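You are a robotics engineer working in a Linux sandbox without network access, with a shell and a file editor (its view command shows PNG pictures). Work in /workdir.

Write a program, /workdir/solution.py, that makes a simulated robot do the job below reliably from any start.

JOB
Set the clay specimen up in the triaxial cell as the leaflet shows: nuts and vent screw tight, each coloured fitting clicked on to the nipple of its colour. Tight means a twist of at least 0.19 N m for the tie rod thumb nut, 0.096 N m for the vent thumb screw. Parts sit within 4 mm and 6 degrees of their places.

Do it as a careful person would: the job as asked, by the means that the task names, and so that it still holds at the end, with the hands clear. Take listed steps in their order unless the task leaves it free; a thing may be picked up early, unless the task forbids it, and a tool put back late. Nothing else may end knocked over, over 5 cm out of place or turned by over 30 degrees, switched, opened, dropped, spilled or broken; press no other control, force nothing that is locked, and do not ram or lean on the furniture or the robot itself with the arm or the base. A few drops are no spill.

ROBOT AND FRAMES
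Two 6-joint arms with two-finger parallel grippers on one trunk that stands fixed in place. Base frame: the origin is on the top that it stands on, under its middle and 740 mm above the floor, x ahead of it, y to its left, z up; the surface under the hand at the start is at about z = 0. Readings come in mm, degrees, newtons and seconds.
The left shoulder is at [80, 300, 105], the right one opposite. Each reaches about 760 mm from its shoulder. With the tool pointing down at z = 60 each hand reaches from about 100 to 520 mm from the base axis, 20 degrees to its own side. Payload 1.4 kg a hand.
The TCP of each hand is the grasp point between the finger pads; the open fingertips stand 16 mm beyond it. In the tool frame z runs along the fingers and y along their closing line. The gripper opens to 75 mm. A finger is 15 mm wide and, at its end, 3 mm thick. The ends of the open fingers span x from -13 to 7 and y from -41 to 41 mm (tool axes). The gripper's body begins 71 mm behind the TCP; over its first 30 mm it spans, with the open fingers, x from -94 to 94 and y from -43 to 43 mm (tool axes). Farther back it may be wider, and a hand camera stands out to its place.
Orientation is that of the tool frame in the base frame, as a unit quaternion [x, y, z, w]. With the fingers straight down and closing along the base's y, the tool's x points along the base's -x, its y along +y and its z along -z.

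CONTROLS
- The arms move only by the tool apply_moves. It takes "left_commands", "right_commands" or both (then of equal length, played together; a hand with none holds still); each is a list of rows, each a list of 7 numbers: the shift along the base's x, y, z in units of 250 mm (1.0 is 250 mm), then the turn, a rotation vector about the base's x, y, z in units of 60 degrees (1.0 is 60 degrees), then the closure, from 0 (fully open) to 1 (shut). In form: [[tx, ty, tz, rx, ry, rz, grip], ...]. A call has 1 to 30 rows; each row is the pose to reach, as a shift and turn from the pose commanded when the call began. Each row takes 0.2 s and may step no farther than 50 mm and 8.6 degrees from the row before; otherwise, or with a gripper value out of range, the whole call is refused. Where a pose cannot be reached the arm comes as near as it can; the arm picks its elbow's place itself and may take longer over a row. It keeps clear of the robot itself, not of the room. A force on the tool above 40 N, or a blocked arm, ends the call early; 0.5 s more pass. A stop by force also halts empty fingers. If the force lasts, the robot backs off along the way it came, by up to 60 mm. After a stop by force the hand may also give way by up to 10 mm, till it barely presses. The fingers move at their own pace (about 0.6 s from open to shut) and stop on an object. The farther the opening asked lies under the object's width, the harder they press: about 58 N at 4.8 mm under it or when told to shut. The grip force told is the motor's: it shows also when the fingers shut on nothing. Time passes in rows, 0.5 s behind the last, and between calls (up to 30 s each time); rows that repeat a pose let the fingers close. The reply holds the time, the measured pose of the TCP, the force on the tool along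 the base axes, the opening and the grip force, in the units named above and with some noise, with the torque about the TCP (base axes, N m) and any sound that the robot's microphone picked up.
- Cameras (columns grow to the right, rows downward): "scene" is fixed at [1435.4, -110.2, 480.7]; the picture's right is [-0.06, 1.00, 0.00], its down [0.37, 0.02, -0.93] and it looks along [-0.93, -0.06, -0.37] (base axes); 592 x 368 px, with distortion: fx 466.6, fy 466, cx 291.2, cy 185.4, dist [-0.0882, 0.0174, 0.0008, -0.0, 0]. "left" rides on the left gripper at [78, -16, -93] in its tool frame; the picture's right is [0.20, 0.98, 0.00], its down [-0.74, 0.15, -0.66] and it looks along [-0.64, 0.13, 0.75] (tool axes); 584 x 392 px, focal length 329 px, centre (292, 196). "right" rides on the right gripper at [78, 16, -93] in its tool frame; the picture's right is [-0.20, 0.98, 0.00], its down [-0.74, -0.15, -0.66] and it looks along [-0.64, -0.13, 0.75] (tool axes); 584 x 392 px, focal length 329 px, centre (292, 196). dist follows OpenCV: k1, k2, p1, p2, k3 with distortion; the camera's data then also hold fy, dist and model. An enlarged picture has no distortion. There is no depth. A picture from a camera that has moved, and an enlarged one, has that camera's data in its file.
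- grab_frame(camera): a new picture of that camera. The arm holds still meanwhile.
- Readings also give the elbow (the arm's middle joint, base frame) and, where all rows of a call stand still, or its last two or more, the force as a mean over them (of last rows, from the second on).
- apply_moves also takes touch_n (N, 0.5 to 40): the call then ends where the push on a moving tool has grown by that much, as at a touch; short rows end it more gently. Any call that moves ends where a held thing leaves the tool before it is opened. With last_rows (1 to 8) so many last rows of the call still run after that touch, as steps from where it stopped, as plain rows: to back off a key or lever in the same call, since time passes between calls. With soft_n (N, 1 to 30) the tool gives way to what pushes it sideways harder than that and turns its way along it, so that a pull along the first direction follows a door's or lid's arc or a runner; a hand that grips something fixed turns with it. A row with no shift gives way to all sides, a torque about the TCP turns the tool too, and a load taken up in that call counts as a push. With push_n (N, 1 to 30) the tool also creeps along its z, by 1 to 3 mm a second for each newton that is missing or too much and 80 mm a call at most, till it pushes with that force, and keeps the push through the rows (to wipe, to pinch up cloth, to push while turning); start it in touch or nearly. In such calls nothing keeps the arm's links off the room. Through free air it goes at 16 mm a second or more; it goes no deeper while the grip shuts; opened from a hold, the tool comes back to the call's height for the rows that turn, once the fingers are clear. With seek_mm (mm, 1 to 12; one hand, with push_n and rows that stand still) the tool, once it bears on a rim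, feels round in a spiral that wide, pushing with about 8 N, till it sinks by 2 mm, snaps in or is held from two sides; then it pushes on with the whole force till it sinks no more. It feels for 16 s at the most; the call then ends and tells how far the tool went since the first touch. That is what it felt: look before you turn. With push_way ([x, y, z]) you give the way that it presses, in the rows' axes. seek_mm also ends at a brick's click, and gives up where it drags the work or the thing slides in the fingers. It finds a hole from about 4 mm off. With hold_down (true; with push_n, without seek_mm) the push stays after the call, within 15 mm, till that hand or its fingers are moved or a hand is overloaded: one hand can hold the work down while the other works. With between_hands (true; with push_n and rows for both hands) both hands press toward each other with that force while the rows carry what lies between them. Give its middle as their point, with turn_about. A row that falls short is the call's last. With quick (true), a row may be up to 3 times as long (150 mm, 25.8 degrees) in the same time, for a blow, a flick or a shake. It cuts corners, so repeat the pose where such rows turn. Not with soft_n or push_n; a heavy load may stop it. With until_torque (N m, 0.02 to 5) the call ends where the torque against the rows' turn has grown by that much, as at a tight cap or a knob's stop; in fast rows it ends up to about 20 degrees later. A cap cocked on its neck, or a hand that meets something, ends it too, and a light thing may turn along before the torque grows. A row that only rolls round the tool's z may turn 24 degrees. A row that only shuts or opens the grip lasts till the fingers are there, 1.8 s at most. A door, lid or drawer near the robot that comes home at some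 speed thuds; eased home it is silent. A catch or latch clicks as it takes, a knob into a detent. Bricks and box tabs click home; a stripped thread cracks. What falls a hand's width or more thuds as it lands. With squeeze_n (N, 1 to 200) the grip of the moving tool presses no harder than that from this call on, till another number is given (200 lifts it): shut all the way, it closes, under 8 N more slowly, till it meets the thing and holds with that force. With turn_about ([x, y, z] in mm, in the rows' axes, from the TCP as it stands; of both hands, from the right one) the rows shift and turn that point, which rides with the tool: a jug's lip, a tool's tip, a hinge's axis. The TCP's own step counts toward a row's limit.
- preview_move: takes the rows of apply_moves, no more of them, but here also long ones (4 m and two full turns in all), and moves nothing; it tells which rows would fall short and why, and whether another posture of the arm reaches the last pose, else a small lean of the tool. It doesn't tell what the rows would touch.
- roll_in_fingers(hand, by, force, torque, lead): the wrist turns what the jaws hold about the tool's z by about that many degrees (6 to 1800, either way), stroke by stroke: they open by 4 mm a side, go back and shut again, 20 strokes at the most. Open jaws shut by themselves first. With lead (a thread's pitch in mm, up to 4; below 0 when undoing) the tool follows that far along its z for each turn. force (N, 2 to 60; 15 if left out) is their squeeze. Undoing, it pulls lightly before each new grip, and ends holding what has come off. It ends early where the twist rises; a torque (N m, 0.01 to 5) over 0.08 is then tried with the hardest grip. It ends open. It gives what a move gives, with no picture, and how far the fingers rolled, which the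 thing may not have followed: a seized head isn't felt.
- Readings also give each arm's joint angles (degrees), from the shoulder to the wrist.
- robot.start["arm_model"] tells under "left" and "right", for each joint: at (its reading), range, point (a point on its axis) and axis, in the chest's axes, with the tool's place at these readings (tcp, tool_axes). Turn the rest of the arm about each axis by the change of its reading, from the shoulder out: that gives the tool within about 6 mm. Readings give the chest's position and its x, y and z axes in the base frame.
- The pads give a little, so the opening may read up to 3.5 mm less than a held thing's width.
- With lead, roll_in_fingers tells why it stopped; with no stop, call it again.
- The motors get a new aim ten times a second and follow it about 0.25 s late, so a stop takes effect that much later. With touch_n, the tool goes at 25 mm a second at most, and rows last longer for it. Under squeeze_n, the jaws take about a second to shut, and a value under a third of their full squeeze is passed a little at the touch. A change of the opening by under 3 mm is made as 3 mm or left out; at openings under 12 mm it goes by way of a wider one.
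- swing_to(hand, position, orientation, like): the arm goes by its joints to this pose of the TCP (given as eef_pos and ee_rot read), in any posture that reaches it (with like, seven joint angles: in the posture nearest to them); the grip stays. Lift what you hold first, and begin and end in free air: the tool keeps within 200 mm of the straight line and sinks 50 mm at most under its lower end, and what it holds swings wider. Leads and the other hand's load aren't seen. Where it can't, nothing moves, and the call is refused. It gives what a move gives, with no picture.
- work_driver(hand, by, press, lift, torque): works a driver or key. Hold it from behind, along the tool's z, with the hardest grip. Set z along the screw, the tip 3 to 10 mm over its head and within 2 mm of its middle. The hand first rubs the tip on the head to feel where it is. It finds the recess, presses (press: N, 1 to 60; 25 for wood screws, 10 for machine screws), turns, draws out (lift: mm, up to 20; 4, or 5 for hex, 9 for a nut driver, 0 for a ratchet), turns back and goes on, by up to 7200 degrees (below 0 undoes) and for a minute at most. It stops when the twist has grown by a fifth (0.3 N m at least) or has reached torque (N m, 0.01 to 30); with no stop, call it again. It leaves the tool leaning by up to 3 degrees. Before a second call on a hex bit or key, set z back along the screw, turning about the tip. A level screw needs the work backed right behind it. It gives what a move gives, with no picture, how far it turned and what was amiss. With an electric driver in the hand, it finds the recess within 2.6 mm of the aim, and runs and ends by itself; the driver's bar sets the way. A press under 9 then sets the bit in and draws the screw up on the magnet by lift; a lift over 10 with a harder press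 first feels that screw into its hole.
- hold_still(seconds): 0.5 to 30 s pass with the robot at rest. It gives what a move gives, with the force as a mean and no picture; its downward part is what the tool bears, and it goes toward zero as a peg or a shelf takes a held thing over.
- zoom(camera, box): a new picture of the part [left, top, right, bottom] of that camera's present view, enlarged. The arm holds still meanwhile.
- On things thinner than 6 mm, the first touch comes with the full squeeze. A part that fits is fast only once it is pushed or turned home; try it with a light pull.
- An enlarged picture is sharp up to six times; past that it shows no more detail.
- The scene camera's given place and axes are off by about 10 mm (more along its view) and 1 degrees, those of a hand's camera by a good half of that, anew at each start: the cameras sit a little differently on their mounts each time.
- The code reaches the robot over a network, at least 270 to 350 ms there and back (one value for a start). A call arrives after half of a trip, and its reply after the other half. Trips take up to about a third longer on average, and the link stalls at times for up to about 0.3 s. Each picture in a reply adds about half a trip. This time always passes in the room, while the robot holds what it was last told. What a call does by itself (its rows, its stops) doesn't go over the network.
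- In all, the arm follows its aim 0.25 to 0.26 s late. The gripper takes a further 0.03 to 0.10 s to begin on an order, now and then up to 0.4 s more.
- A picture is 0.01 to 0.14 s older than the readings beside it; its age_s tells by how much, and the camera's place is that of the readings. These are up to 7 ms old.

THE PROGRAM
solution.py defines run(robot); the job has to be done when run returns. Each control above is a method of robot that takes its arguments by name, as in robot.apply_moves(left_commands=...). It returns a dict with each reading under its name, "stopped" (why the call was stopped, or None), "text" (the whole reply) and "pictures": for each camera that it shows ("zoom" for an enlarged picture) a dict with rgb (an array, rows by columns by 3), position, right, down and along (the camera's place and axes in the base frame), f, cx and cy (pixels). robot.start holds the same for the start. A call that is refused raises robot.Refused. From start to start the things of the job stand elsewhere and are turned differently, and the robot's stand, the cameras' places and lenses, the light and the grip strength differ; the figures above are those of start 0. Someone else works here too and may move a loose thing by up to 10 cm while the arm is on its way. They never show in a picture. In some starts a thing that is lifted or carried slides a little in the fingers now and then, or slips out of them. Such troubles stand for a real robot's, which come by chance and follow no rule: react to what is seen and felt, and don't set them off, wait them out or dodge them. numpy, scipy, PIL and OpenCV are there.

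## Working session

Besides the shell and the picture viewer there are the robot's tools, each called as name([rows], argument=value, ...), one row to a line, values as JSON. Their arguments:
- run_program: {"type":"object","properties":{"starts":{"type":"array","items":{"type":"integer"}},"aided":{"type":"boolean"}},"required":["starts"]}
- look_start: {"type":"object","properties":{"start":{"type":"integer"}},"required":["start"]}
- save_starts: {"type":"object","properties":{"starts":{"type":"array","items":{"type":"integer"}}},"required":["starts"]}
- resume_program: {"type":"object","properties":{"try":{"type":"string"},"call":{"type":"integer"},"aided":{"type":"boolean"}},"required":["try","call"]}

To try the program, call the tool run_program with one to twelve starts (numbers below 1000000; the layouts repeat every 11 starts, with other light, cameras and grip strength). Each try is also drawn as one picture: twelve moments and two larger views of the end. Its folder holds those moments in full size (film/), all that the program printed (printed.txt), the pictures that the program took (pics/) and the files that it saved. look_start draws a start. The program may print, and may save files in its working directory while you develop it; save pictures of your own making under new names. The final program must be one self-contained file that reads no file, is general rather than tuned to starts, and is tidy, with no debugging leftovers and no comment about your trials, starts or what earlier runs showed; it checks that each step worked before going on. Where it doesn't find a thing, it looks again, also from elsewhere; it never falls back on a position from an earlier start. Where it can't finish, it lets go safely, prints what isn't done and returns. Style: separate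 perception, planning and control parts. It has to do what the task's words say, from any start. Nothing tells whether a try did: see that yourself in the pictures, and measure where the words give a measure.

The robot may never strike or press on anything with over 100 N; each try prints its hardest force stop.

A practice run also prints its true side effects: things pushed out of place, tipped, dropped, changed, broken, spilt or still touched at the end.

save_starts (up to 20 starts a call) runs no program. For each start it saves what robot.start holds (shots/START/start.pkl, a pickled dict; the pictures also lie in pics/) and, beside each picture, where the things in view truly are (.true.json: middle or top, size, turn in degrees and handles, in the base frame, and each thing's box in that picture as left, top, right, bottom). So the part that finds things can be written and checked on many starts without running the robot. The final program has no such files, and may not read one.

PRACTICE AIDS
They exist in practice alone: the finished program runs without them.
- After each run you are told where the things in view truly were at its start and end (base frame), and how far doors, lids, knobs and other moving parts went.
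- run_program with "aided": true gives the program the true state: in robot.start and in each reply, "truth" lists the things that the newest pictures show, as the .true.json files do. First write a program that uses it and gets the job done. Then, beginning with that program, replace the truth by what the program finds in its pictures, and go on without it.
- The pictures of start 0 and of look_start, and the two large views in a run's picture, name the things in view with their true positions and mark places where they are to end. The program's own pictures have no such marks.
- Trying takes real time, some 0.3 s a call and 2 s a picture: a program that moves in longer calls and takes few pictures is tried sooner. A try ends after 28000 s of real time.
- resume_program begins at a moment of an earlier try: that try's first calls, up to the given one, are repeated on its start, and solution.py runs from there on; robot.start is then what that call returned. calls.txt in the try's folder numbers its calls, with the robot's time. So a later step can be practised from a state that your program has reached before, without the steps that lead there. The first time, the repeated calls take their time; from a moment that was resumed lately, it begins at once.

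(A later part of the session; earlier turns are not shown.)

run_program(starts=[385,386,387,388,389,390])

```text
start 385: the program ran to its end; ended at 2471 s after 1411 calls; force stops 0; side effects: none; picture: runs/074_start385/film.png
truly, at the start (base frame, mm): triaxial cell base middle [466.0, -96.0, 99.0], turned 136.0 degrees; porous disc middle [789.0, -250.0, 20.0], turned 145.0 degrees; porous disc middle [732.0, -209.0, 20.0], turned 145.0 degrees; triaxial specimen middle [587.0, -209.0, 38.0], turned 117.0 degrees; loading pad middle [675.0, -169.0, 24.0], turned 145.0 degrees; cell chamber middle [508.0, -280.0, 71.0], turned 135.0 degrees; cell head middle [676.0, -386.0, 18.0], turned 129.0 degrees; loading ram middle [81.0, 65.0, 53.0], turned 146.0 degrees; tie rod thumb nut middle [232.0, -38.0, 16.0], turned 146.0 degrees; tie rod thumb nut middle [182.0, -4.0, 16.0], turned 146.0 degrees; tie rod thumb nut middle [133.0, 30.0, 16.0], turned 146.0 degrees; vent thumb screw middle [121.0, 123.0, 35.0], turned 146.0 degrees; cell line coupler middle [354.0, 198.0, 17.0], turned 131.0 degrees; back line coupler middle [445.0, 121.0, 17.0], turned 154.0 degrees; pore pressure sensor middle [304.0, 159.0, 25.0], turned 124.0 degrees; leaflet middle [481.0, -502.0, 133.0], turned 136.0 degrees
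truly, at the end (base frame, mm): triaxial cell base middle [466.0, -96.0, 99.0], turned 136.0 degrees; porous disc middle [448.0, -117.0, 126.0], turned 136.0 degrees; porous disc middle [449.0, -117.0, 42.0], turned 136.0 degrees; triaxial specimen middle [449.0, -117.0, 84.0], turned 89.0 degrees; loading pad middle [449.0, -117.0, 138.0], turned 125.0 degrees; cell chamber middle [446.0, -117.0, 93.0], turned 136.0 degrees; cell head middle [446.0, -116.0, 181.0], turned 136.0 degrees; tie rod washer middle [503.0, -130.0, 178.0], turned 122.0 degrees; tie rod washer middle [407.0, -158.0, 178.0], turned 96.0 degrees; tie rod washer middle [430.0, -60.0, 178.0], turned 85.0 degrees; loading ram middle [446.0, -116.0, 191.0], turned 76.0 degrees; tie rod thumb nut middle [504.0, -130.0, 188.0], turned 110.0 degrees; tie rod thumb nut middle [407.0, -158.0, 188.0], turned 92.0 degrees; tie rod thumb nut middle [431.0, -61.0, 188.0], turned 24.0 degrees; vent thumb screw middle [469.0, -93.0, 192.0], turned 38.0 degrees; cell line coupler middle [555.0, -78.0, 44.0], turned 136.0 degrees

start 386: the program ran to its end; ended at 2450 s after 1422 calls; force stops 0; side effects: none; picture: runs/074_start386/film.png
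truly, at the start (base frame, mm): triaxial cell base middle [415.0, -95.0, 99.0], turned 145.0 degrees; porous disc middle [787.0, -209.0, 20.0], turned 143.0 degrees; porous disc middle [731.0, -167.0, 20.0], turned 143.0 degrees; triaxial specimen middle [572.0, -151.0, 38.0], turned 125.0 degrees; loading pad middle [674.0, -125.0, 24.0], turned 143.0 degrees; cell chamber middle [501.0, -281.0, 71.0], turned 145.0 degrees; cell head middle [666.0, -387.0, 18.0], turned 167.0 degrees; tie rod washer middle [304.0, 45.0, 19.0], turned 153.0 degrees; loading ram middle [110.0, 66.0, 53.0], turned 153.0 degrees; tie rod thumb nut middle [272.0, -17.0, 16.0], turned 153.0 degrees; tie rod thumb nut middle [219.0, 10.0, 16.0], turned 153.0 degrees; tie rod thumb nut middle [165.0, 38.0, 16.0], turned 153.0 degrees; vent thumb screw middle [142.0, 128.0, 35.0], turned 153.0 degrees; cell line coupler middle [318.0, 226.0, 17.0], turned 124.0 degrees; back line coupler middle [432.0, 111.0, 17.0], turned 152.0 degrees; pore pressure sensor middle [330.0, 132.0, 25.0], turned 168.0 degrees
truly, at the end (base frame, mm): triaxial cell base middle [414.0, -95.0, 99.0], turned 145.0 degrees; porous disc middle [399.0, -118.0, 126.0], turned 139.0 degrees; porous disc middle [401.0, -117.0, 42.0], turned 138.0 degrees; triaxial specimen middle [400.0, -118.0, 84.0], turned 93.0 degrees; loading pad middle [400.0, -119.0, 138.0], turned 134.0 degrees; cell chamber middle [397.0, -118.0, 93.0], turned 168.0 degrees; cell head middle [397.0, -117.0, 181.0], turned 145.0 degrees; tie rod washer middle [364.0, -164.0, 178.0], turned 129.0 degrees; tie rod washer middle [456.0, -123.0, 178.0], turned 122.0 degrees; tie rod washer middle [374.0, -65.0, 178.0], turned 93.0 degrees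; loading ram middle [397.0, -117.0, 191.0], turned 99.0 degrees; tie rod thumb nut middle [365.0, -165.0, 188.0], turned 113.0 degrees; tie rod thumb nut middle [456.0, -123.0, 188.0], turned 117.0 degrees; tie rod thumb nut middle [374.0, -64.0, 188.0], turned 47.0 degrees; vent thumb screw middle [416.0, -91.0, 192.0], turned 109.0 degrees; cell line coupler middle [499.0, -64.0, 44.0], turned 88.0 degrees

start 387: the program ran to its end; ended at 2279 s after 1413 calls; force stops 0; side effects: none; picture: runs/074_start387/film.png
truly, at the start (base frame, mm): triaxial cell base middle [426.0, -92.0, 99.0], turned 124.0 degrees; porous disc middle [779.0, -273.0, 20.0], turned 120.0 degrees; porous disc middle [744.0, -212.0, 20.0], turned 120.0 degrees; triaxial specimen middle [645.0, -62.0, 38.0], turned 151.0 degrees; loading pad middle [708.0, -152.0, 24.0], turned 120.0 degrees; cell chamber middle [547.0, -238.0, 71.0], turned 146.0 degrees; cell head middle [644.0, -351.0, 18.0], turned 137.0 degrees; loading ram middle [128.0, 158.0, 53.0], turned 122.0 degrees; tie rod thumb nut middle [225.0, 4.0, 16.0], turned 122.0 degrees; tie rod thumb nut middle [193.0, 54.0, 16.0], turned 122.0 degrees; tie rod thumb nut middle [161.0, 105.0, 16.0], turned 122.0 degrees; vent thumb screw middle [187.0, 195.0, 35.0], turned 122.0 degrees; cell line coupler middle [343.0, 177.0, 17.0], turned 109.0 degrees; back line coupler middle [444.0, 130.0, 17.0], turned 118.0 degrees; pore pressure sensor middle [444.0, 197.0, 25.0], turned 135.0 degrees; leaflet middle [446.0, -515.0, 133.0], turned 129.0 degrees
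truly, at the end (base frame, mm): triaxial cell base middle [426.0, -92.0, 99.0], turned 124.0 degrees; porous disc middle [403.0, -108.0, 126.0], turned 98.0 degrees; porous disc middle [403.0, -107.0, 42.0], turned 98.0 degrees; triaxial specimen middle [404.0, -108.0, 84.0], turned 81.0 degrees; loading pad middle [404.0, -107.0, 138.0], turned 95.0 degrees; cell chamber middle [402.0, -108.0, 93.0], turned 127.0 degrees; cell head middle [402.0, -108.0, 181.0], turned 124.0 degrees; tie rod washer middle [354.0, -139.0, 178.0], turned 97.0 degrees; tie rod washer middle [454.0, -134.0, 178.0], turned 91.0 degrees; tie rod washer middle [399.0, -49.0, 178.0], turned 96.0 degrees; loading ram middle [402.0, -108.0, 191.0], turned 69.0 degrees; tie rod thumb nut middle [355.0, -140.0, 188.0], turned 89.0 degrees; tie rod thumb nut middle [455.0, -133.0, 188.0], turned 73.0 degrees; tie rod thumb nut middle [399.0, -50.0, 188.0], turned 28.0 degrees; vent thumb screw middle [430.0, -90.0, 192.0], turned 44.0 degrees; cell line coupler middle [517.0, -95.0, 44.0], turned 98.0 degrees

start 388: the program ran to its end; ended at 2502 s after 1569 calls; force stops 0; side effects: none; picture: runs/074_start388/film.png
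truly, at the start (base frame, mm): triaxial cell base middle [413.0, -122.0, 99.0], turned 147.0 degrees; porous disc middle [773.0, -315.0, 20.0], turned 117.0 degrees; porous disc middle [741.0, -253.0, 20.0], turned 117.0 degrees; triaxial specimen middle [631.0, -25.0, 38.0], turned 157.0 degrees; loading pad middle [710.0, -190.0, 24.0], turned 117.0 degrees; cell chamber middle [556.0, -274.0, 71.0], turned 143.0 degrees; cell head middle [644.0, -413.0, 18.0], turned 136.0 degrees; tie rod washer middle [306.0, 62.0, 19.0], turned 145.0 degrees; tie rod washer middle [257.0, 97.0, 19.0], turned 145.0 degrees; tie rod washer middle [208.0, 132.0, 19.0], turned 145.0 degrees; loading ram middle [117.0, 111.0, 53.0], turned 145.0 degrees; tie rod thumb nut middle [265.0, 5.0, 16.0], turned 145.0 degrees; tie rod thumb nut middle [216.0, 40.0, 16.0], turned 145.0 degrees; tie rod thumb nut middle [167.0, 75.0, 16.0], turned 145.0 degrees; vent thumb screw middle [158.0, 168.0, 35.0], turned 145.0 degrees; cell line coupler middle [350.0, 212.0, 17.0], turned 169.0 degrees
truly, at the end (base frame, mm): triaxial cell base middle [413.0, -122.0, 99.0], turned 147.0 degrees; porous disc middle [399.0, -145.0, 126.0], turned 99.0 degrees; porous disc middle [399.0, -145.0, 42.0], turned 96.0 degrees; triaxial specimen middle [400.0, -145.0, 84.0], turned 143.0 degrees; loading pad middle [400.0, -145.0, 138.0], turned 120.0 degrees; cell chamber middle [397.0, -145.0, 93.0], turned 159.0 degrees; cell head middle [398.0, -145.0, 181.0], turned 147.0 degrees; tie rod washer middle [456.0, -149.0, 178.0], turned 92.0 degrees; tie rod washer middle [372.0, -93.0, 178.0], turned 96.0 degrees; loading ram middle [398.0, -145.0, 191.0], turned 81.0 degrees; tie rod thumb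 nut middle [366.0, -193.0, 188.0], turned 94.0 degrees; tie rod thumb nut middle [456.0, -148.0, 188.0], turned 90.0 degrees; tie rod thumb nut middle [372.0, -93.0, 188.0], turned 52.0 degrees; vent thumb screw middle [416.0, -117.0, 192.0], turned 18.0 degrees; cell line coupler middle [498.0, -88.0, 44.0], turned 145.0 degrees; back line coupler middle [454.0, -60.0, 44.0], turned 150.0 degrees

start 389: the program ran to its end; ended at 2602 s after 1580 calls; force stops 0; side effects: none; picture: runs/074_start389/film.png
truly, at the start (base frame, mm): triaxial cell base middle [431.0, -95.0, 99.0], turned 152.0 degrees; porous disc middle [746.0, -243.0, 20.0], turned 140.0 degrees; porous disc middle [692.0, -198.0, 20.0], turned 140.0 degrees; triaxial specimen middle [602.0, -16.0, 38.0], turned 128.0 degrees; loading pad middle [639.0, -153.0, 24.0], turned 140.0 degrees; cell chamber middle [578.0, -234.0, 71.0], turned 144.0 degrees; cell head middle [640.0, -374.0, 18.0], turned 136.0 degrees; tie rod washer middle [296.0, 60.0, 19.0], turned 162.0 degrees; loading ram middle [101.0, 49.0, 53.0], turned 162.0 degrees; tie rod thumb nut middle [274.0, -7.0, 16.0], turned 162.0 degrees; tie rod thumb nut middle [217.0, 11.0, 16.0], turned 162.0 degrees; tie rod thumb nut middle [160.0, 30.0, 16.0], turned 162.0 degrees; vent thumb screw middle [123.0, 116.0, 35.0], turned 162.0 degrees; cell line coupler middle [336.0, 165.0, 17.0], turned 133.0 degrees; back line coupler middle [461.0, 92.0, 17.0], turned 145.0 degrees; pore pressure sensor middle [421.0, 190.0, 25.0], turned 106.0 degrees
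truly, at the end (base frame, mm): triaxial cell base middle [431.0, -95.0, 99.0], turned 152.0 degrees; porous disc middle [418.0, -120.0, 126.0], turned 129.0 degrees; porous disc middle [419.0, -120.0, 42.0], turned 123.0 degrees; triaxial specimen middle [417.0, -119.0, 84.0], turned 65.0 degrees; loading pad middle [420.0, -120.0, 138.0], turned 128.0 degrees; cell chamber middle [417.0, -120.0, 93.0], turned 154.0 degrees; cell head middle [417.0, -120.0, 181.0], turned 151.0 degrees; tie rod washer middle [475.0, -118.0, 178.0], turned 133.0 degrees; tie rod washer middle [388.0, -70.0, 178.0], turned 97.0 degrees; loading ram middle [417.0, -120.0, 191.0], turned 102.0 degrees; tie rod thumb nut middle [387.0, -70.0, 188.0], turned 44.0 degrees; tie rod thumb nut middle [476.0, -118.0, 188.0], turned 123.0 degrees; tie rod thumb nut middle [390.0, -171.0, 188.0], turned 85.0 degrees; vent thumb screw middle [433.0, -91.0, 192.0], turned 91.0 degrees; cell line coupler middle [512.0, -55.0, 44.0], turned 121.0 degrees; back line coupler middle [466.0, -30.0, 44.0], turned 138.0 degrees

start 390: the program ran to its end; ended at 2363 s after 1496 calls; force stops 0; side effects: none; picture: runs/074_start390/film.png
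truly, at the start (base frame, mm): triaxial cell base middle [421.0, -128.0, 99.0], turned 131.0 degrees; porous disc middle [762.0, -256.0, 20.0], turned 133.0 degrees; porous disc middle [714.0, -205.0, 20.0], turned 133.0 degrees; triaxial specimen middle [589.0, 15.0, 38.0], turned 127.0 degrees; loading pad middle [667.0, -154.0, 24.0], turned 133.0 degrees; cell chamber middle [569.0, -240.0, 71.0], turned 134.0 degrees; cell head middle [663.0, -366.0, 18.0], turned 135.0 degrees; tie rod washer middle [317.0, 29.0, 19.0], turned 144.0 degrees; loading ram middle [128.0, 81.0, 53.0], turned 144.0 degrees; tie rod thumb nut middle [275.0, -27.0, 16.0], turned 144.0 degrees; tie rod thumb nut middle [227.0, 8.0, 16.0], turned 144.0 degrees; tie rod thumb nut middle [178.0, 44.0, 16.0], turned 144.0 degrees; vent thumb screw middle [170.0, 137.0, 35.0], turned 144.0 degrees; cell line coupler middle [444.0, 171.0, 17.0], turned 120.0 degrees; back line coupler middle [428.0, 120.0, 17.0], turned 149.0 degrees; pore pressure sensor middle [389.0, 59.0, 25.0], turned 164.0 degrees
truly, at the end (base frame, mm): triaxial cell base middle [421.0, -128.0, 99.0], turned 131.0 degrees; porous disc middle [401.0, -146.0, 126.0], turned 131.0 degrees; porous disc middle [398.0, -148.0, 42.0], turned 135.0 degrees; triaxial specimen middle [397.0, -146.0, 84.0], turned 106.0 degrees; loading pad middle [400.0, -146.0, 138.0], turned 106.0 degrees; cell chamber middle [399.0, -146.0, 93.0], turned 118.0 degrees; cell head middle [400.0, -146.0, 181.0], turned 130.0 degrees; tie rod washer middle [455.0, -165.0, 178.0], turned 100.0 degrees; tie rod washer middle [356.0, -183.0, 178.0], turned 100.0 degrees; tie rod washer middle [390.0, -89.0, 178.0], turned 96.0 degrees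; loading ram middle [400.0, -146.0, 191.0], turned 86.0 degrees; tie rod thumb nut middle [454.0, -165.0, 188.0], turned 90.0 degrees; tie rod thumb nut middle [356.0, -184.0, 188.0], turned 89.0 degrees; tie rod thumb nut middle [389.0, -89.0, 188.0], turned 65.0 degrees; vent thumb screw middle [425.0, -125.0, 192.0], turned 38.0 degrees; cell line coupler middle [511.0, -119.0, 44.0], turned 97.0 degrees
```

```bash
cd /workdir; cp solution.py dev/real_074.py; for s in 385 386 387 388 389 390; do echo "== $s"; cat runs/074_start$s/printed.txt; done; ls runs/074_start385; ls runs/074_start385/pics | wc -l; df -h /workdir | tail -1
```

```text
== 385
== 386
== 387
== 388
== 389
== 390
calls.txt
film
film.png
pics
printed.txt
solution.py
672
/dev/vda        252G   12G   70G  15% /
```

View /workdir/runs/074_start385/film.png

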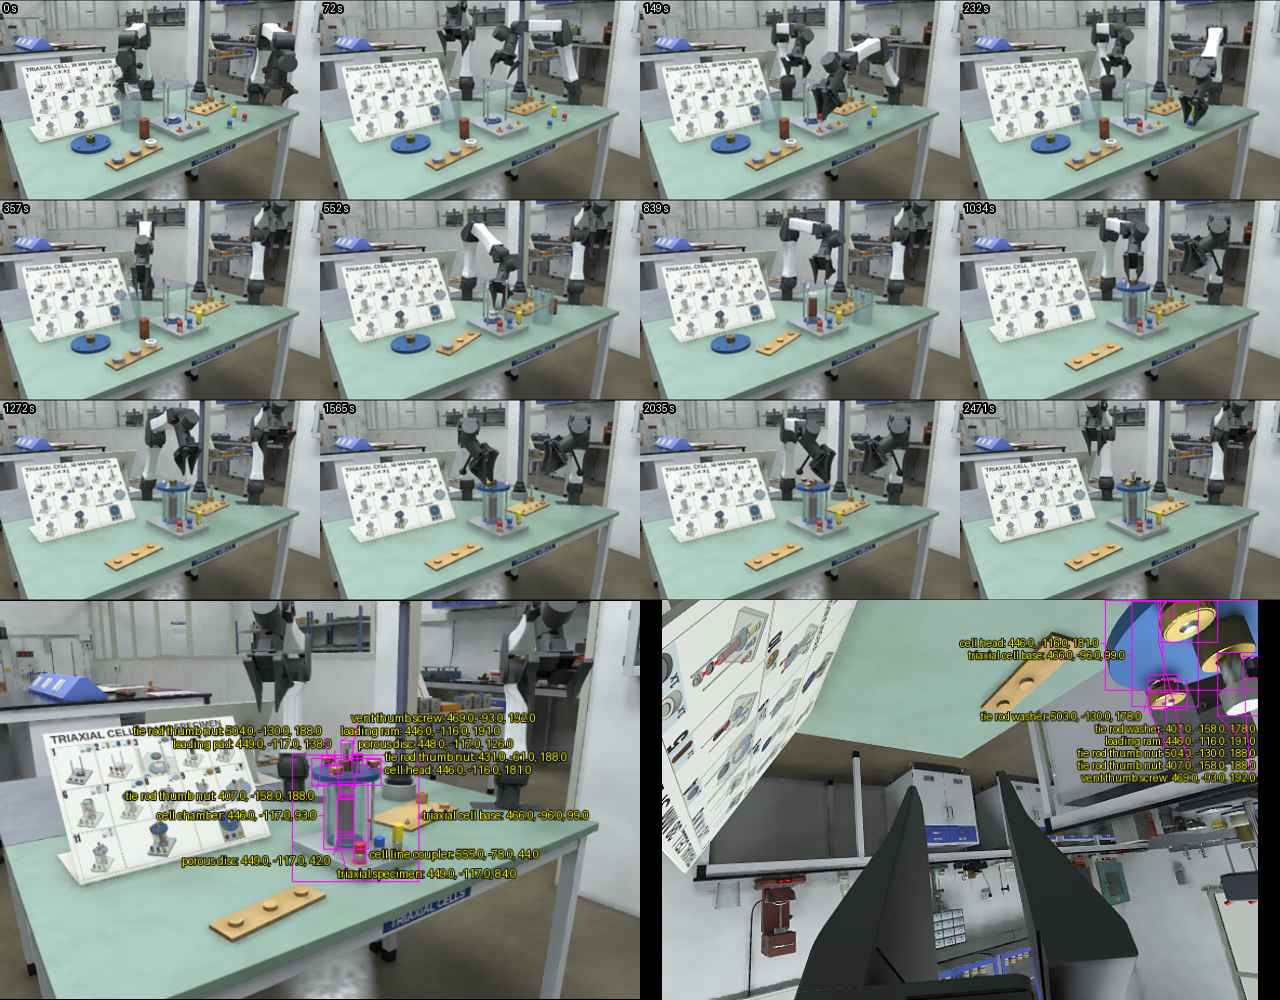

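```bash
cd /workdir; cat dev/tracer.py; cat dev/launch.py; cat dev/ch4.py; cat dev/ch3.py
```

```text
"""dev only: logs a run to /workdir/logs/<run>/ ; mode by start number"""
import fcntl,os,sys,re,time,pickle,traceback,io
import sol
from sol import *
np.set_printoptions(precision=1,suppress=True,linewidth=250)
RUN=os.path.basename(os.getcwd()); START=int(RUN.split('start')[-1]) if 'start' in RUN else 0
D='/workdir/logs/'+RUN; LOG=None; J=None; R=None; N=0
def log(*a):
    LOG.write(' '.join(map(str,a))+'\n'); LOG.flush()
class Proxy:
    def __init__(s,r): s.r,s.start,s.Refused,s.n,s.clock,s.pics,s.truth,s.last=r,r.start,r.Refused,0,0,[],None,None
    def __getattr__(s,name):
        f=getattr(s.r,name)
        def g(**k):
            try: rep=f(**k)
            except s.Refused as e: log('  REFUSED',name,e); raise
            s.n+=1; s.clock=rep.get('clock',s.clock)
            if rep.get('truth') and k.get('camera')=='scene': s.truth=rep['truth']
            if name in('zoom','grab_frame'): s.pics.append((s.n,{c:{a:b for a,b in p.items() if a!='rgb'} for c,p in rep['pictures'].items()}))
            else:
                s.last=rep
                odd=[l for l in rep.get('text','').splitlines() if not l.startswith(('left_','right_','chest','clock','stops so','truth','left joints','right joints')) and l.strip()]
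                if odd or rep.get('stopped'): log(f'  call{s.n} t{s.clock:.0f}',(' | '.join(odd) or rep.get('stopped')).replace('; the commanded pose is now the measured one','')[:260])
            return rep
        return g
class Pk(pickle.Pickler):
    def persistent_id(s,o):
        if o is R: return('robot',)
        if isinstance(o,Shape): return SID.get(id(o))
        if isinstance(o,np.ndarray) and o.ndim==3 and o.size>1e5: return('img',o.shape)
SID={id(v):(n,k) for n in('SHAPES','FINGERS','PALMS') for k,v in getattr(sol,n).items()}; SID.update({id(v):('LINKS',k) for k,v in enumerate(LINKS)})
def state(args):
    b=io.BytesIO(); Pk(b).dump((J,args)); return b.getvalue()
TN={'base':'cell base','disc':'disc','specimen':'specimen','pad':'pad','chamber':'chamber','head':'head','ram':'ram','nut':'nut','vent screw':'vent','red':'coupler','blue':'coupler','yellow':'sensor'}
def err(b):
    if not R.truth or b.name not in TN: return ''
    c=[np.array(t['centre'],float) for t in R.truth if TN[b.name] in t['name']]
    h=[t['size'][2] for t in R.truth if TN[b.name] in t['name']]
    if not c: return ''
    p=b.pose((0,-27.5*(b.name=='base'),0)); e=min((p+b.pose.axis*z/2-x for x,z in zip(c,h)),key=norm)
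    return f'E{e}'
def six(a,b):
    return f'{b.pos-a.pos}{turn_of(b.rot@a.rot.T)/DEG}'
MER=[]
bf=Sight.best_fit
def best_fit(*a):
    m=bf(*a); MER.append(m); return m
Sight.best_fit=staticmethod(best_fit)
DEPTH=0
def seeing(name):
    f=getattr(Sight,name)
    def g(s,*a,**k):
        global N,DEPTH
        if DEPTH: return f(s,*a,**k)
        N+=1; st=state((name,a,k)); R.pics.clear(); MER.clear(); arm=a[0] if a and name!='survey' else None
        tgt=a[3] if name=='look' and len(a)>3 else a[1] if name=='search' else None
        before={x:x.pose for x in s.bodies}; h0=arm and arm.pose; g0=arm and arm.load and arm.held; t=time.process_time(); DEPTH+=1
        lock=open(f'/workdir/logs/lock{os.getpid()%3}','w')
        if name in('survey','search'): fcntl.flock(lock,fcntl.LOCK_EX)
        try: r=f(s,*a,**k)
        finally: lock.close(); DEPTH-=1; pickle.dump((st,list(R.pics)),open(f'{D}/{N}.pkl','wb'))
        o=f'  {name}#{N} c{R.n} {r if isinstance(r,(bool,np.bool_)) else np.round(r,2) if isinstance(r,float) else ""} {np.round(MER,2).tolist()} {time.process_time()-t:.0f}s'
        if name in('look','place_hand'): o+=' hand'+six(h0,arm.pose)
        if arm and arm.load: o+=f' grasp{arm.pose.rot@(arm.held.pos-g0.pos)}{arm.pose.rot@turn_of(arm.held.rot@g0.rot.T)/DEG}'+(err(arm.load) if name=='look' else '')
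        if tgt: o+=f' {tgt.name}{tgt.pose.pos-before[tgt].pos}{wrap(tgt.pose.yaw-before[tgt].yaw)/DEG:.0f}'+err(tgt)
        if name=='survey': o+=' doubtful '+str([b.name for b in s.bodies if b.lost])+' '+' '.join(b.name+err(b) for b in s.bodies if b.parent is None and b.name in TN)
        log(o); return r
    setattr(Sight,name,g)
for n in('look','in_hand','place_hand','search','survey'): seeing(n)
def after(cls,name,show):
    raw=cls.__dict__[name]; f=getattr(cls,name)
    def g(*a,**k):
        r=f(*a,**k); o=show(a,r)
        if o: log('  '+o)
        return r
    setattr(cls,name,staticmethod(g) if isinstance(raw,staticmethod) else g)
def gs(r): return 'NONE' if r[1] is None else f'{r[0]:.2f} az{r[1].azimuth:.0f} t{r[1].tilt}'
def force(arm): return np.array(R.last.get(arm.side+'_ft_force'))
TR=[]
def tr():
    o=' '.join(TR); TR.clear(); return o
def miss(arm):
    w=arm.model.chain(arm.wanted)[0]; return -arm.miss(w)
after(Arm,'steer',lambda a,r:TR.append('%.1f,%.1f,%.1f'%tuple(miss(a[0]))))
after(Arm,'settle',lambda a,r:f'settle {r:.1f} '+tr()[-60:])
after(Arm,'grip',lambda a,r:a[1]==0 and f'shut {a[0].opening:.1f} miss{miss(a[0])} F{R.last[a[0].side+"_gripper_force"]}')
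after(Arm,'press',lambda a,r:f'press {a[2]} miss{miss(a[0])} F{force(a[0])} tilt{np.arccos(-a[0].pose.axis[2])/DEG:.0f}/{np.arccos(-a[1].axis[2])/DEG:.0f} '+tr())
after(Sight,'centre_on_trunk',lambda a,r:None)
after(Sight,'learn_arm',lambda a,r:f'learnt {r} elbow {a[1].model.elbow_limit:.0f}')
after(Skills,'close_on',lambda a,r:f'close_on {a[2].body.name} az{a[2].azimuth:.0f} t{a[2].tilt} {r}')
after(Skills,'insert',lambda a,r:'insert '+tr())
after(Skills,'feel_for_hole',lambda a,r:f'FEEL {r} miss{miss(a[0])} after '+tr())
after(Skills,'descend',lambda a,r:'descend '+tr())
after(Skills,'stack',lambda a,r:'left '+tr())
after(Skills,'release',lambda a,r:f'released {r.name} at {r.pose.pos} off{r.pose.pos-a[1].pose.pos} t{R.clock:.0f}')
after(Skills,'travel',lambda a,r:f'at {a[1].side[0]}{a[1].pose.pos} miss{miss(a[1])} c{R.n} w{a[1].opening:.1f} '+tr())
after(Skills,'gauge',lambda a,r:f'z {a[2].pose.pos[2]:.2f}')
after(Skills,'tighten',lambda a,r:f'TIGHT {r}')
after(Skills,'put_back',lambda a,r:'PUT BACK')
after(Sight,'learn_mount',lambda a,r:f'mount {r} '+six(camera_mount(a[0].side),a[0].camera.local))
after(Planner,'slide',lambda a,r:'slide '+gs(r)+(f' {a[2].pose.pos[:2]},{a[2].pose.yaw/DEG:.0f}->{r[2].pos[:2]},{r[2].yaw/DEG:.0f}' if r[2] else ''))
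after(Planner,'arc',lambda a,r:f'arc {r and tuple(map(int,r))}')
g0_=Arm.grip
def grip(s,o,*a,**k):
    if sys._getframe(1).f_code.co_name=='tighten' and o: log(f'  twist {s.torque[2]:.2f} miss{miss(s)} az{bearing(ahead(s.pose))/DEG:.0f}')
    return g0_(s,o,*a,**k)
Arm.grip=grip
def carry_out(s,step,*a):
    def f(*a):
        log(f'## {step.__name__}{a} try{s.failures} t{R.clock:.0f} c{R.n} real{time.time()-T0:.0f}')
        open(f'{D}/step{R.n}.pkl','wb').write(state(None))
        try: return step(*a)
        except Trouble as e: log('  !!!',e,'>'.join(f.name for f in traceback.extract_tb(e.__traceback__)[1:] if f.name!='g'),tr()); raise
        except Exception: log('  !!! CRASH',traceback.format_exc()[-900:]); raise
    return co(s,f,*a)
co=Job.carry_out; Job.carry_out=carry_out
ini=Job.__init__
def init(s,r):
    global J
    ini(s,r); J=s
Job.__init__=init
def run(robot,choose=None):
    global LOG,R,T0
    os.makedirs(D,exist_ok=True); LOG=open(D+'/log.txt','w'); R=Proxy(robot); T0=time.time()
    if choose:
        st=Job.steps; Job.steps=lambda s:choose(s,st(s),START)
    try: sol.run(R)
    except Exception: log(traceback.format_exc()); print('crash')
    log(f'## end t{R.clock:.0f} c{R.n} real{time.time()-T0:.0f} cpu{time.process_time():.0f}')
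after(Skills,'make_handy',lambda a,r:'HANDY')
# recovery test: the fingers are opened early in some carries
CH=np.random.default_rng(START); DROP={'armed':False,'row':None,'p':0.0,'n':{}}
pk_=Skills.pick
def pick(s,arm,grip):
    r=pk_(s,arm,grip); b=grip.body; n=DROP['n'].get(id(b),0)
    DROP['armed']=r and b.name!='rest' and n<1 and CH.random()<DROP['p']
    if DROP['armed']: DROP['n'][id(b)]=n+1
    return r
Skills.pick=pick
pl_=Arm.play
def play(s,aims,closures=None,**k):
    if DROP['armed'] and s.load and sys._getframe(2).f_code.co_name=='travel':
        DROP['armed']=False; n=min(int(CH.integers(3,10)),len(aims)); w=s.width; s.width=0
        pl_(s,aims[:n],[s.closure]*max(n-3,0)+[closure_for(w+14)]*min(3,n))
        s.wanted=s.posture; pl_(s,[s.aim]*3); s.grip(0); s.width=w
        log(f'  DROPPED {s.load.name} from {s.load.pose.pos}'); s.feel_load(); return
    return pl_(s,aims,closures,**k)
Arm.play=play
def resume(robot,run_,start,call,first,last=None,snap=None):
    global LOG,R,T0,J
    os.makedirs(D,exist_ok=True); LOG=open(D+'/log.txt','w'); R=Proxy(robot); T0=time.time()
    class U(pickle.Unpickler):
        def persistent_load(s,i):
            if i[0]=='robot': return R
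            if i[0]=='img': return np.zeros(i[1],np.uint8)
            return getattr(sol,i[0])[i[1]]
    J=U(open(f'/workdir/logs/{run_:03d}_start{start}/step{call}.pkl','rb')).load()[0]
    st=J.steps(); nm=[x[0] for x in st]
    try:
        for x in st[nm.index(first):nm.index(last or first)+1]: J.carry_out(*x[1:])
    except Exception: log(traceback.format_exc()); print('crash')
    log(f'## end t{R.clock:.0f} c{R.n} real{time.time()-T0:.0f} cpu{time.process_time():.0f}')
"""python3 launch.py [choose-file]: freezes sol.py + tracer.py and writes solution.py"""
import sys,os,shutil,time,subprocess
subprocess.run(['python3','/workdir/dev/build.py'])
d='/workdir/dev/frozen/'+time.strftime('%d%H%M%S'); os.makedirs(d)
for f in('sol.py','tracer.py'): shutil.copy('/workdir/dev/'+f,d)
ch=open(sys.argv[1]).read() if len(sys.argv)>1 else 'choose=None\n'
open('/workdir/solution.py','w').write(f"import os; os.environ['OMP_NUM_THREADS']='1'\nimport sys; sys.path.insert(0,'{d}')\nimport tracer\nfrom sol import *\n{ch}\ndef run(robot): tracer.run(robot,choose)\n")
subprocess.run(['python3','/workdir/dev/smoke.py']); print(d)
co=Job.carry_out; S={'skip':()}
def carry_out(job,step,*a):
    if step.__name__ in S['skip']: return
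    try: co(job,step,*a)
    except MISHAPS as e:
        tracer.log('  !!! GAVE UP',step.__name__,a); job.withdraw(); n=step.__name__
        for b in job.sight.bodies:
            if b.lost or b.tipped: b.lost=False
        if n in('pile','pile_disc','park_specimen','park_pad'): S['skip']=('pile','pile_disc')
        if n in('set_head','set_chamber','park'): raise
Job.carry_out=carry_out
def choose(job,steps,start):
    tracer.DROP['p']=0.5
    return [s for s in steps if not any(w in s[0] for w in('running','tightening'))]
choose=None
def drag(s,arm,body):
    path=s.plan.drag(arm,body); log=tracer.log
    arm.grip(0); s.go(arm,raised(path[0],12,36)); s.look(arm,path[0](CORNER),70)
    arm.line(raised(path[0],0,6),8); arm.settle(raised(path[0],0,4)); arm.press(path[0],2)
    d=(path[-1].pos-path[0].pos)/250
    for rows in ([[0]*6+[1]]*12,[[*(d*k/20),0,0,0,1] for k in range(1,21)]):
        r=arm.call(arm.robot.apply_moves,right_commands=rows,push_n=10,push_way=[0,0,-1])
        log(r['right_eef_pos'],r['right_ft_force'],r['right_joint angles'],r['stopped'])
    raise KeyboardInterrupt
Skills.drag=drag
def go(robot,c):
    try: tracer.resume(robot,68,384,702,'the head')
    except KeyboardInterrupt: pass
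tracer.run=go
```

```bash
cd /workdir; awk '/## the lower disc/,/## the upper disc/' logs/068_start377/log.txt | cut -c1-220 | head -60
```

```text
(no output)
```

```bash
cd /workdir; awk '/## pile_disc\(38/,/## pile_disc\(122/' logs/068_start377/log.txt | cut -c1-250 | head -70; grep -h "released \(disc\|specimen\|pad\)" logs/068_*/log.txt | awk '{print}' | grep -v "at .* 0\. *\]" | head -5; ls logs | sed 's/_start.*//' | uniq -c | tail -20 | tr '\n' ' '
```

```text
## pile_disc(38.0,) try0 t364 c233 real433
  slide 0.71 az12 t49 [ 739.2 -256.1],117->[ 695.5 -241.3],105
  at r[ 686.  -197.4   57. ] miss[0.4 0.9 0.7] c235 w43.5 
  look#20 c238 True [0.81] 1s hand[ 0.5 -2.3  0.1][ 0.2  0.4 -0. ] rest[-0.7  0.3 -0.1]-0
  settle 0.6 0.2,-0.5,-0.4
  shut 22.8 miss[1.5 0.1 0.6] F21.9
  close_on rest az12 t49 True
  settle 1.9 2.2,-1.6,0.3 0.9,-1.7,-0.2
  released rest at [ 696.  -243.1    0. ] off[ 0.5 -1.8  0. ] t387
  look#21 c249 True [0.79] 1s hand[-0.2  2.5 -0.6][-0.2  0.  -0.2] rest[-1.   2.9  0. ]-0
  at r[ 674.1 -241.7   63.4] miss[ 0.5  0.7 -2. ] c251 w53.7 
  look#22 c254 True [0.93] 1s hand[-1.5  0.7 -0.9][ 0.2 -0.8 -0.3] disc[-0.5  0.3  0. ]0
  settle 1.5 0.9,0.1 1.4,0.9,-0.2 -0.6,0.6,-1.3 0.5,0.6,0.6 -0.3,0.5,-1.4
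  shut 36.7 miss[-1.7  0.4 -2.6] F15.4
  close_on disc az6 t45 True
  in_hand#23 c263  [] 0s grasp[-0.1  0.1  1.7][ 0.1 -0.8  0. ]
  at r[ 303.4 -142.    60.9] miss[ 0.5 -1.2 -1.5] c264 w36.7 
  in_hand#24 c265  [] 0s grasp[-0.3  0.2  0. ][-0.  0.  0.]
  settle 1.1 
  look#25 c268 True [0.96] 1s hand[ 0.7 -0.9  0. ][-0.2 -0.   0.1] grasp[-0.1 -0.  -0. ][ 0.   0.1 -0. ]
  look#26 c284 True [0.87] 1s hand[-0.7  1.1  0. ][ 0.1 -0.   0.1] grasp[ 0.2 -0.1 -0. ][0.1 0.1 0. ]
  settle 0.7 0.4,-0.8 1.8,0.4,0.8 -0.2,-0.6,0.6 1.2,-0.5,0.3 0.1,-0.3,0.6
  released disc at [ 396.2 -145.6   38. ] off[ 0.5  1.1 -0. ] t449
  left 0.2,-0.2,1.4 -0.4,0.1,0.4 0.4,1.1,1.5 0.6,1.2,2.5 0.5,1.1,1.1 -0.1,-0.9,-4.0 -0.9,-0.8,-2.7 0.9,-0.6,-0.2 1.6,0.4,1.4 -0.1,-0.5,-0.4 -0.2,-0.1,-0.4 -0.3,-0.5,0.9 -0.1,-0.8,-0.0
  look#27 c304 True [0.94] 1s hand[ 0.6 -1.3 -0.1][-0.2  0.   0. ] disc[-0.  -0.6 -0. ]0
## pile('specimen', 46.0) try0 t461 c304 real524
  at r[604.9 -27.9 104.3] miss[-0.9  0.3 -2.4] c306 w55.8 
  look#28 c309 True [0.81] 0s hand[ 0.   1.3 -0.4][ 0.1  0.3 -0.1] specimen[-0.7  0.3 -0.1]-0
  settle 1.1 0,-0.8 -0.6,-0.8,-2.6 1.0,0.2,-0.4 1.1,0.1,-0.4 1.1,0.2,-0.3
  shut 37.7 miss[ 0.6 -0.3 -0.9] F7.3
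  close_on specimen az0 t55 True
  in_hand#29 c318  [] 0s grasp[1.8 0.1 0.7][ 0.  -0.7  0. ]
  at r[ 301.2 -142.8  116.1] miss[-0.6 -2.  -3.4] c320 w37.7 
  in_hand#30 c321  [] 0s grasp[-0.  -0.1 -0. ][ 0.   0.1 -0. ]
  settle 2.1 -0.8,-0.0,-2.0
  look#31 c325 True [0.93] 1s hand[ 0.7 -0.5  0.2][-0.   0.   0.2] grasp[-1.1  0.3  0.2][ 0.3  1.3 -0. ]
  look#32 c341 True [0.87] 1s hand[-0.9  1.   0. ][-0.2 -0.   0.3] grasp[ 0.2 -0.   0.3][-0.1 -0.7 -0. ]
  settle 2.0  -0.9,-0.4,-0.4 -1.1,-0.0,-2.0 -1.0,-0.5,-1.8 -1.0,-0.5,-1.7
  released specimen at [ 395.7 -146.7   46. ] off[-0.   0.1 -0. ] t535
  left 1.1,0.8,1.3 1.2,0.3,1.8 -0.1,-0.7,0.7 0.4,-0.8,1.4 -0.3,0.8,1.6 -0.6,0.1,0.9 -0.0,0.1,1.2 1.7,-0.1,-2.8 -0.6,0.6,-3.2 -0.4,-0.0,-1.3 0.2,-1.6,0.0 1.3,0.3,3.6 0.9,0.6,2.4 0.3,-2.0,-0.6 1.1,1.0,1.0
  look#33 c367 True [0.98] 1s hand[ 1.3 -1.3  0.5][ 0.2 -0.  -0.3] specimen[ 1.1 -0.7  0.5]-0
## pile_disc(122.0,) try0 t547 c367 real595
  released pad at [ 317.8 -129.6   22. ] off[ 0.2 -0.1 -0. ] t405
  released disc at [ 396.2 -145.6   38. ] off[ 0.5  1.1 -0. ] t449
  released specimen at [ 395.7 -146.7   46. ] off[-0.   0.1 -0. ] t535
  released disc at [ 398.6 -146.8  122. ] off[ 1.3  0.1 -0. ] t614
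  released pad at [ 398.3 -146.1  130. ] off[ 0.8  0.9 -0. ] t682
      1 000      10 062      11 063      11 064      11 065      11 066       1 067      11 068       1 069       1 070       8 071       8 072       1 073       1 lock0       1 lock1       1 lock2 
```

```bash
cd /workdir; cat src/h_arm.py
```

```text
# =====================================================================================
# Control: one arm
# =====================================================================================
class Stopped(Trouble):
    """The robot ended a move early."""


class Arm:
    """Moves one arm to true poses and keeps the frames of its links and hand up to date.

    The joints are springs, so a force is made by aiming past the wanted posture.
    """
    PLAY = np.array([0.13, 0.05, 0.05, 0.05, 0.05, 0.05])
    STIFFNESS = np.array([80.0, 80, 80, 10, 10, 10]) * DEG
    FRICTION = np.array([0.15, 0.4, 0.15, 0.25, 0.25, 0.15])
    RELUCTANCE = np.array([1.0, 2.0, 1.3, 0.35, 0.35, 0.2])

    def __init__(self, robot, side):
        self.robot, self.side = robot, side
        self.model = ArmModel(side)
        self.hand = Frame(Pose())
        self.camera, self.grasp = Frame(camera_mount(side), self.hand), Frame(Pose(), self.hand)
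        self.fingers = [Body('finger', FINGERS[sign], Pose(), self.hand) for sign in FINGERS]
        self.palm = Body('palm', PALMS[side], Pose(), self.hand)
        self.links = [Body('link', shape, Pose()) for shape in LINKS]
        self.load, self.width, self.weight = None, 0.0, 0.0
        self.origin, self.first_grasp = None, None
        self.push, self.bias, self.slack = np.zeros(6), np.zeros(6), np.zeros(6)
        self.closure, self.joints, self.heard = 0.0, None, ''
        self.note(robot.start)
        self.aim, self.wanted, self.in_step = self.joints, self.posture, False

    def note(self, reply):
        """Takes in the readings of a reply."""
        def value(name):
            return np.array(reply[f'{self.side}_{name}'], float)

        self.read = Pose(Rotation.from_quat(value('ee_rot')).as_matrix(), value('eef_pos'))
        joints = np.delete(value('joint angles'), 2)
        rough = tool_pose(self.side, joints)
        slopes = tool_slopes(self.side, joints) / ArmModel.UNITS[:, None]
        miss = np.r_[self.read.pos - rough.pos, turn_of(self.read.rot @ rough.rot.T) / DEG]
        joints += np.linalg.solve(slopes.T @ slopes + np.eye(6), slopes.T @ miss)
        if self.joints is not None:
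            self.slack = np.clip(self.slack + (joints - self.joints) / self.PLAY, -1, 1)
        self.joints, self.text = joints, reply.get('text', '')
        self.heard += ''.join(line for line in self.text.splitlines() if line.startswith('heard'))
        self.torque, self.opening = value('ft_torque'), float(value('gripper_width'))
        for finger, sign in zip(self.fingers, FINGERS):
            finger.local = Pose(None, (0, sign * self.opening / 2, 0))
        self.locate()

    def locate(self):
        self.factors = self.model.factors(self.joints, self.slack, self.weight, self.push)
        self.posture = self.model.true_joints(self.joints, self.factors)
        self.hand.local, points, _ = self.model.chain(self.posture)
        for link, start, end in zip(self.links, points[1:], points[2:]):
            link.local = Pose(rot_of(turn_between(UP, end - start)), start)

    def forget(self):
        """Drops the last picture's correction of the hand's frame."""
        self.model.trim = Pose()
        self.locate()

    def believe(self):
        """Keeps the correction that a fit made to the hand's frame, for the moves nearby."""
        self.model.trim = Pose()
        self.model.trim = self.model.chain(self.posture)[0].inverse() @ self.pose

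    @property
    def pose(self):
        return self.hand.local

    @property
    def held(self):
        """The load's pose in the tool's frame."""
        return self.grasp.local @ self.load.local

    @property
    def point(self):
        """The load's foot, or else the pads' lower corner, in the tool's frame."""
        return self.held(HOLDS[self.load.name].at) if self.load else CORNER

    def call(self, control, **arguments):
        try:
            reply = control(**arguments)
        except self.robot.Refused as refusal:
            raise Trouble(f'the robot refused a move ({refusal})') from refusal
        self.note(reply)
        return reply

    def play(self, aims, closures=None, **options):
        """Plays joint aims as rows."""
        closures = [self.closure] * len(aims) if closures is None else closures
        for first in range(0, len(aims), 30):
            start, rows = tool_pose(self.side, self.aim), []
            for joints, self.closure in zip(aims[first:first + 30], closures[first:]):
                pose = tool_pose(self.side, joints)
                rows.append([*((pose.pos - start.pos) / 250), *(turn_of(pose.rot @ start.rot.T) / (60 * DEG)),
                             self.closure])
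            reply = self.call(self.robot.apply_moves, **{self.side + '_commands': rows}, **options)
            self.aim = joints
            stopped = reply.get('stopped') or 'out of reach' in self.text and 'a pose was out of reach'
            if stopped:
                self.aim, self.wanted, self.in_step = self.joints, self.posture, False
                self.push, self.bias = np.zeros(6), np.zeros(6)
                self.pause(1.0)
                raise Stopped(stopped)
            self.feel_load()

    def pause(self, seconds):
        self.call(self.robot.hold_still, seconds=seconds)
        self.feel_load()

    def feel_load(self):
        """A load that has slipped out has to be looked for, beginning on the table under the hand."""
        if self.load and self.opening < self.width - min(3, self.width / 2):
            body = self.part_with(None)
            body.place(upright(body.middle * (1, 1, 0), body.pose.yaw))
            body.lost = True
            raise Trouble(f'the {body.name} slipped out of the fingers')

    def paced(self, aims, pace):
        """Rows about `pace` millimetres apart that lead from the present aim through the given ones."""
        way = [self.aim]
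        for joints in aims:
            way += list(np.linspace(way[-1], joints, 2 + int(np.abs(joints - way[-1]).max() / 1.5))[1:])
        poses = [tool_pose(self.side, joints) for joints in way]
        marks = np.cumsum([0] + [max(distance, 5.5 * angle) + 1e-9 for distance, angle in map(apart, poses, poses[1:])])
        places = np.linspace(0, marks[-1], 2 + int(marks[-1] / pace))[1:]
        return list(np.transpose([np.interp(places, marks, column) for column in np.transpose(way)]))

    def resync(self):
        """After a stop the robot's aim is unknown; a swing in free air sets it anew."""
        if not self.in_step:
            pose = tool_pose(self.side, self.joints)
            self.aim, self.in_step = self.joints, True
            self.call(self.robot.swing_to, hand=self.side, position=pose.pos.tolist(),
                      orientation=Rotation.from_matrix(pose.rot).as_quat().tolist(),
                      like=np.insert(self.joints, 2, 0).tolist())

    def aim_for(self, posture):
        """The aim at which the arm stands in a true posture, bearing its load and its push."""
        middle = self.held(self.load.shape.middle) if self.load else CORNER
        burden = levers(self.side, posture, middle)[:, 2] * 9.81 * self.weight
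        return self.model.reading(posture, self.weight, self.push) + (burden + self.push) / self.STIFFNESS + self.bias

    def posture_for(self, pose):
        """The true posture for a pose. Where that is too far off, the tool leans outward a little."""
        crosswise = unit(np.cross(pose.pos - arm_root(self.side), UP))
        for lean in range(13):
            posture = self.model.solve(pose.turned(lean * DEG * crosswise, pose(self.point)))
            if self.model.room(posture) > -4:
                return posture
        raise Trouble(f'the {self.side} arm does not reach that far')

    def postures(self, poses):
        return [self.posture_for(pose) for pose in poses]

    def follow(self, postures, pace, hold=0):
        """Goes through true postures, ending a little past the last to make up for friction."""
        self.bias, self.push, self.wanted = np.zeros(6), np.zeros(6), postures[-1]
        aims = [self.aim_for(posture) for posture in postures]
        self.bias = self.FRICTION * np.clip(aims[-1] - (aims[-2] if len(aims) > 1 else self.aim), -1, 1)
        rows = self.paced(aims[:-1] + [aims[-1] + self.bias], pace)
        self.play(rows + rows[-1:] * hold)

    def line(self, pose, pace=12.0, hold=0):
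        """Moves the tool in a straight line."""
        distance, angle = apart(self.pose, pose)
        shares = np.linspace(0, 1, 2 + int(max(distance, 5 * angle) / 10))[1:]
        self.follow(self.postures([between(self.pose, pose, share) for share in shares]), pace, hold)

    def steer(self, pose, height=0.4, lever=(8, 8, 3), point=None):
        """One step to a pose, leaning against the error that friction left in the last step.

        An error in height counts `height` times, and a turn by its `lever` in millimetres.
        """
        point = self.point if point is None else point
        wanted, weights = self.model.chain(self.wanted)[0], np.r_[1, 1, height, lever]
        miss = weights * np.r_[wanted(point) - self.pose(point), turn_of(wanted.rot @ self.pose.rot.T)]
        slopes = weights[:, None] * tool_slopes(self.side, self.posture, point)
        step = np.linalg.solve(slopes.T @ slopes + np.diag(self.RELUCTANCE ** 2), slopes.T @ miss)
        self.bias, self.wanted = np.clip(self.bias + 0.6 * step, -2, 2), self.posture_for(pose)
        self.play(self.paced([self.aim_for(self.wanted)], 10))

    def miss(self, pose):
        return pose(self.point) - self.pose(self.point)

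    def settle(self, pose, within=0.8, tries=5, **weights):
        """Steers to a pose a few millimetres off and tells how far from it the arm stays."""
        for _ in range(tries):
            if norm(self.miss(pose) * (1, 1, 0.6)) < within:
                break
            self.steer(pose, **weights)
        return norm(self.miss(pose))

    def pressing(self, pose, force):
        """The aim at which the tool, if it is held up in this pose, presses down with this force."""
        self.wanted = self.posture_for(pose)
        self.push = -force * levers(self.side, self.wanted, self.point)[:, 2]
        return self.aim_for(self.wanted)

    def press(self, pose, force, hold=1):
        self.bias = np.zeros(6)
        rows = self.paced([self.pressing(pose, force)], 12)
        self.play(rows + rows[-1:] * hold)

    def grip(self, opening, squeeze=FULL_SQUEEZE, hold=3):
        self.closure = closure_for(opening)
        self.play([self.aim] * hold, squeeze_n=squeeze)

    def take(self, body, point):
        """Notes that the fingers have shut on a body at this point."""
        self.origin = Bed(body.pose) if body.tipped else Seat(body.pose)
        self.origin.attach(body.parent)
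        forward = unit(np.cross(self.pose.rot[:, 1], body.pose.axis))
        self.grasp.place(Pose(np.c_[forward, np.cross(body.pose.axis, forward), body.pose.axis], point))
        body.attach(self.grasp)
        seen = self.grasp.local
        squared = rot_of(turn_between(seen.rot[:, 1], (0, 1, 0))) @ seen.rot
        self.grasp.local = self.first_grasp = Pose(squared, seen.pos * (1, 0, 1))
        self.load, self.width, self.weight = body, self.opening, HOLDS[body.name].weight

    def part_with(self, parent):
        """Notes that the load now rests on a body, or on the table."""
        body, self.load, self.weight = self.load, None, 0.0
        body.attach(parent)
        return body


def closure_for(opening):
    return float(np.clip(1 - opening / FULL_OPENING, 0, 1))
```

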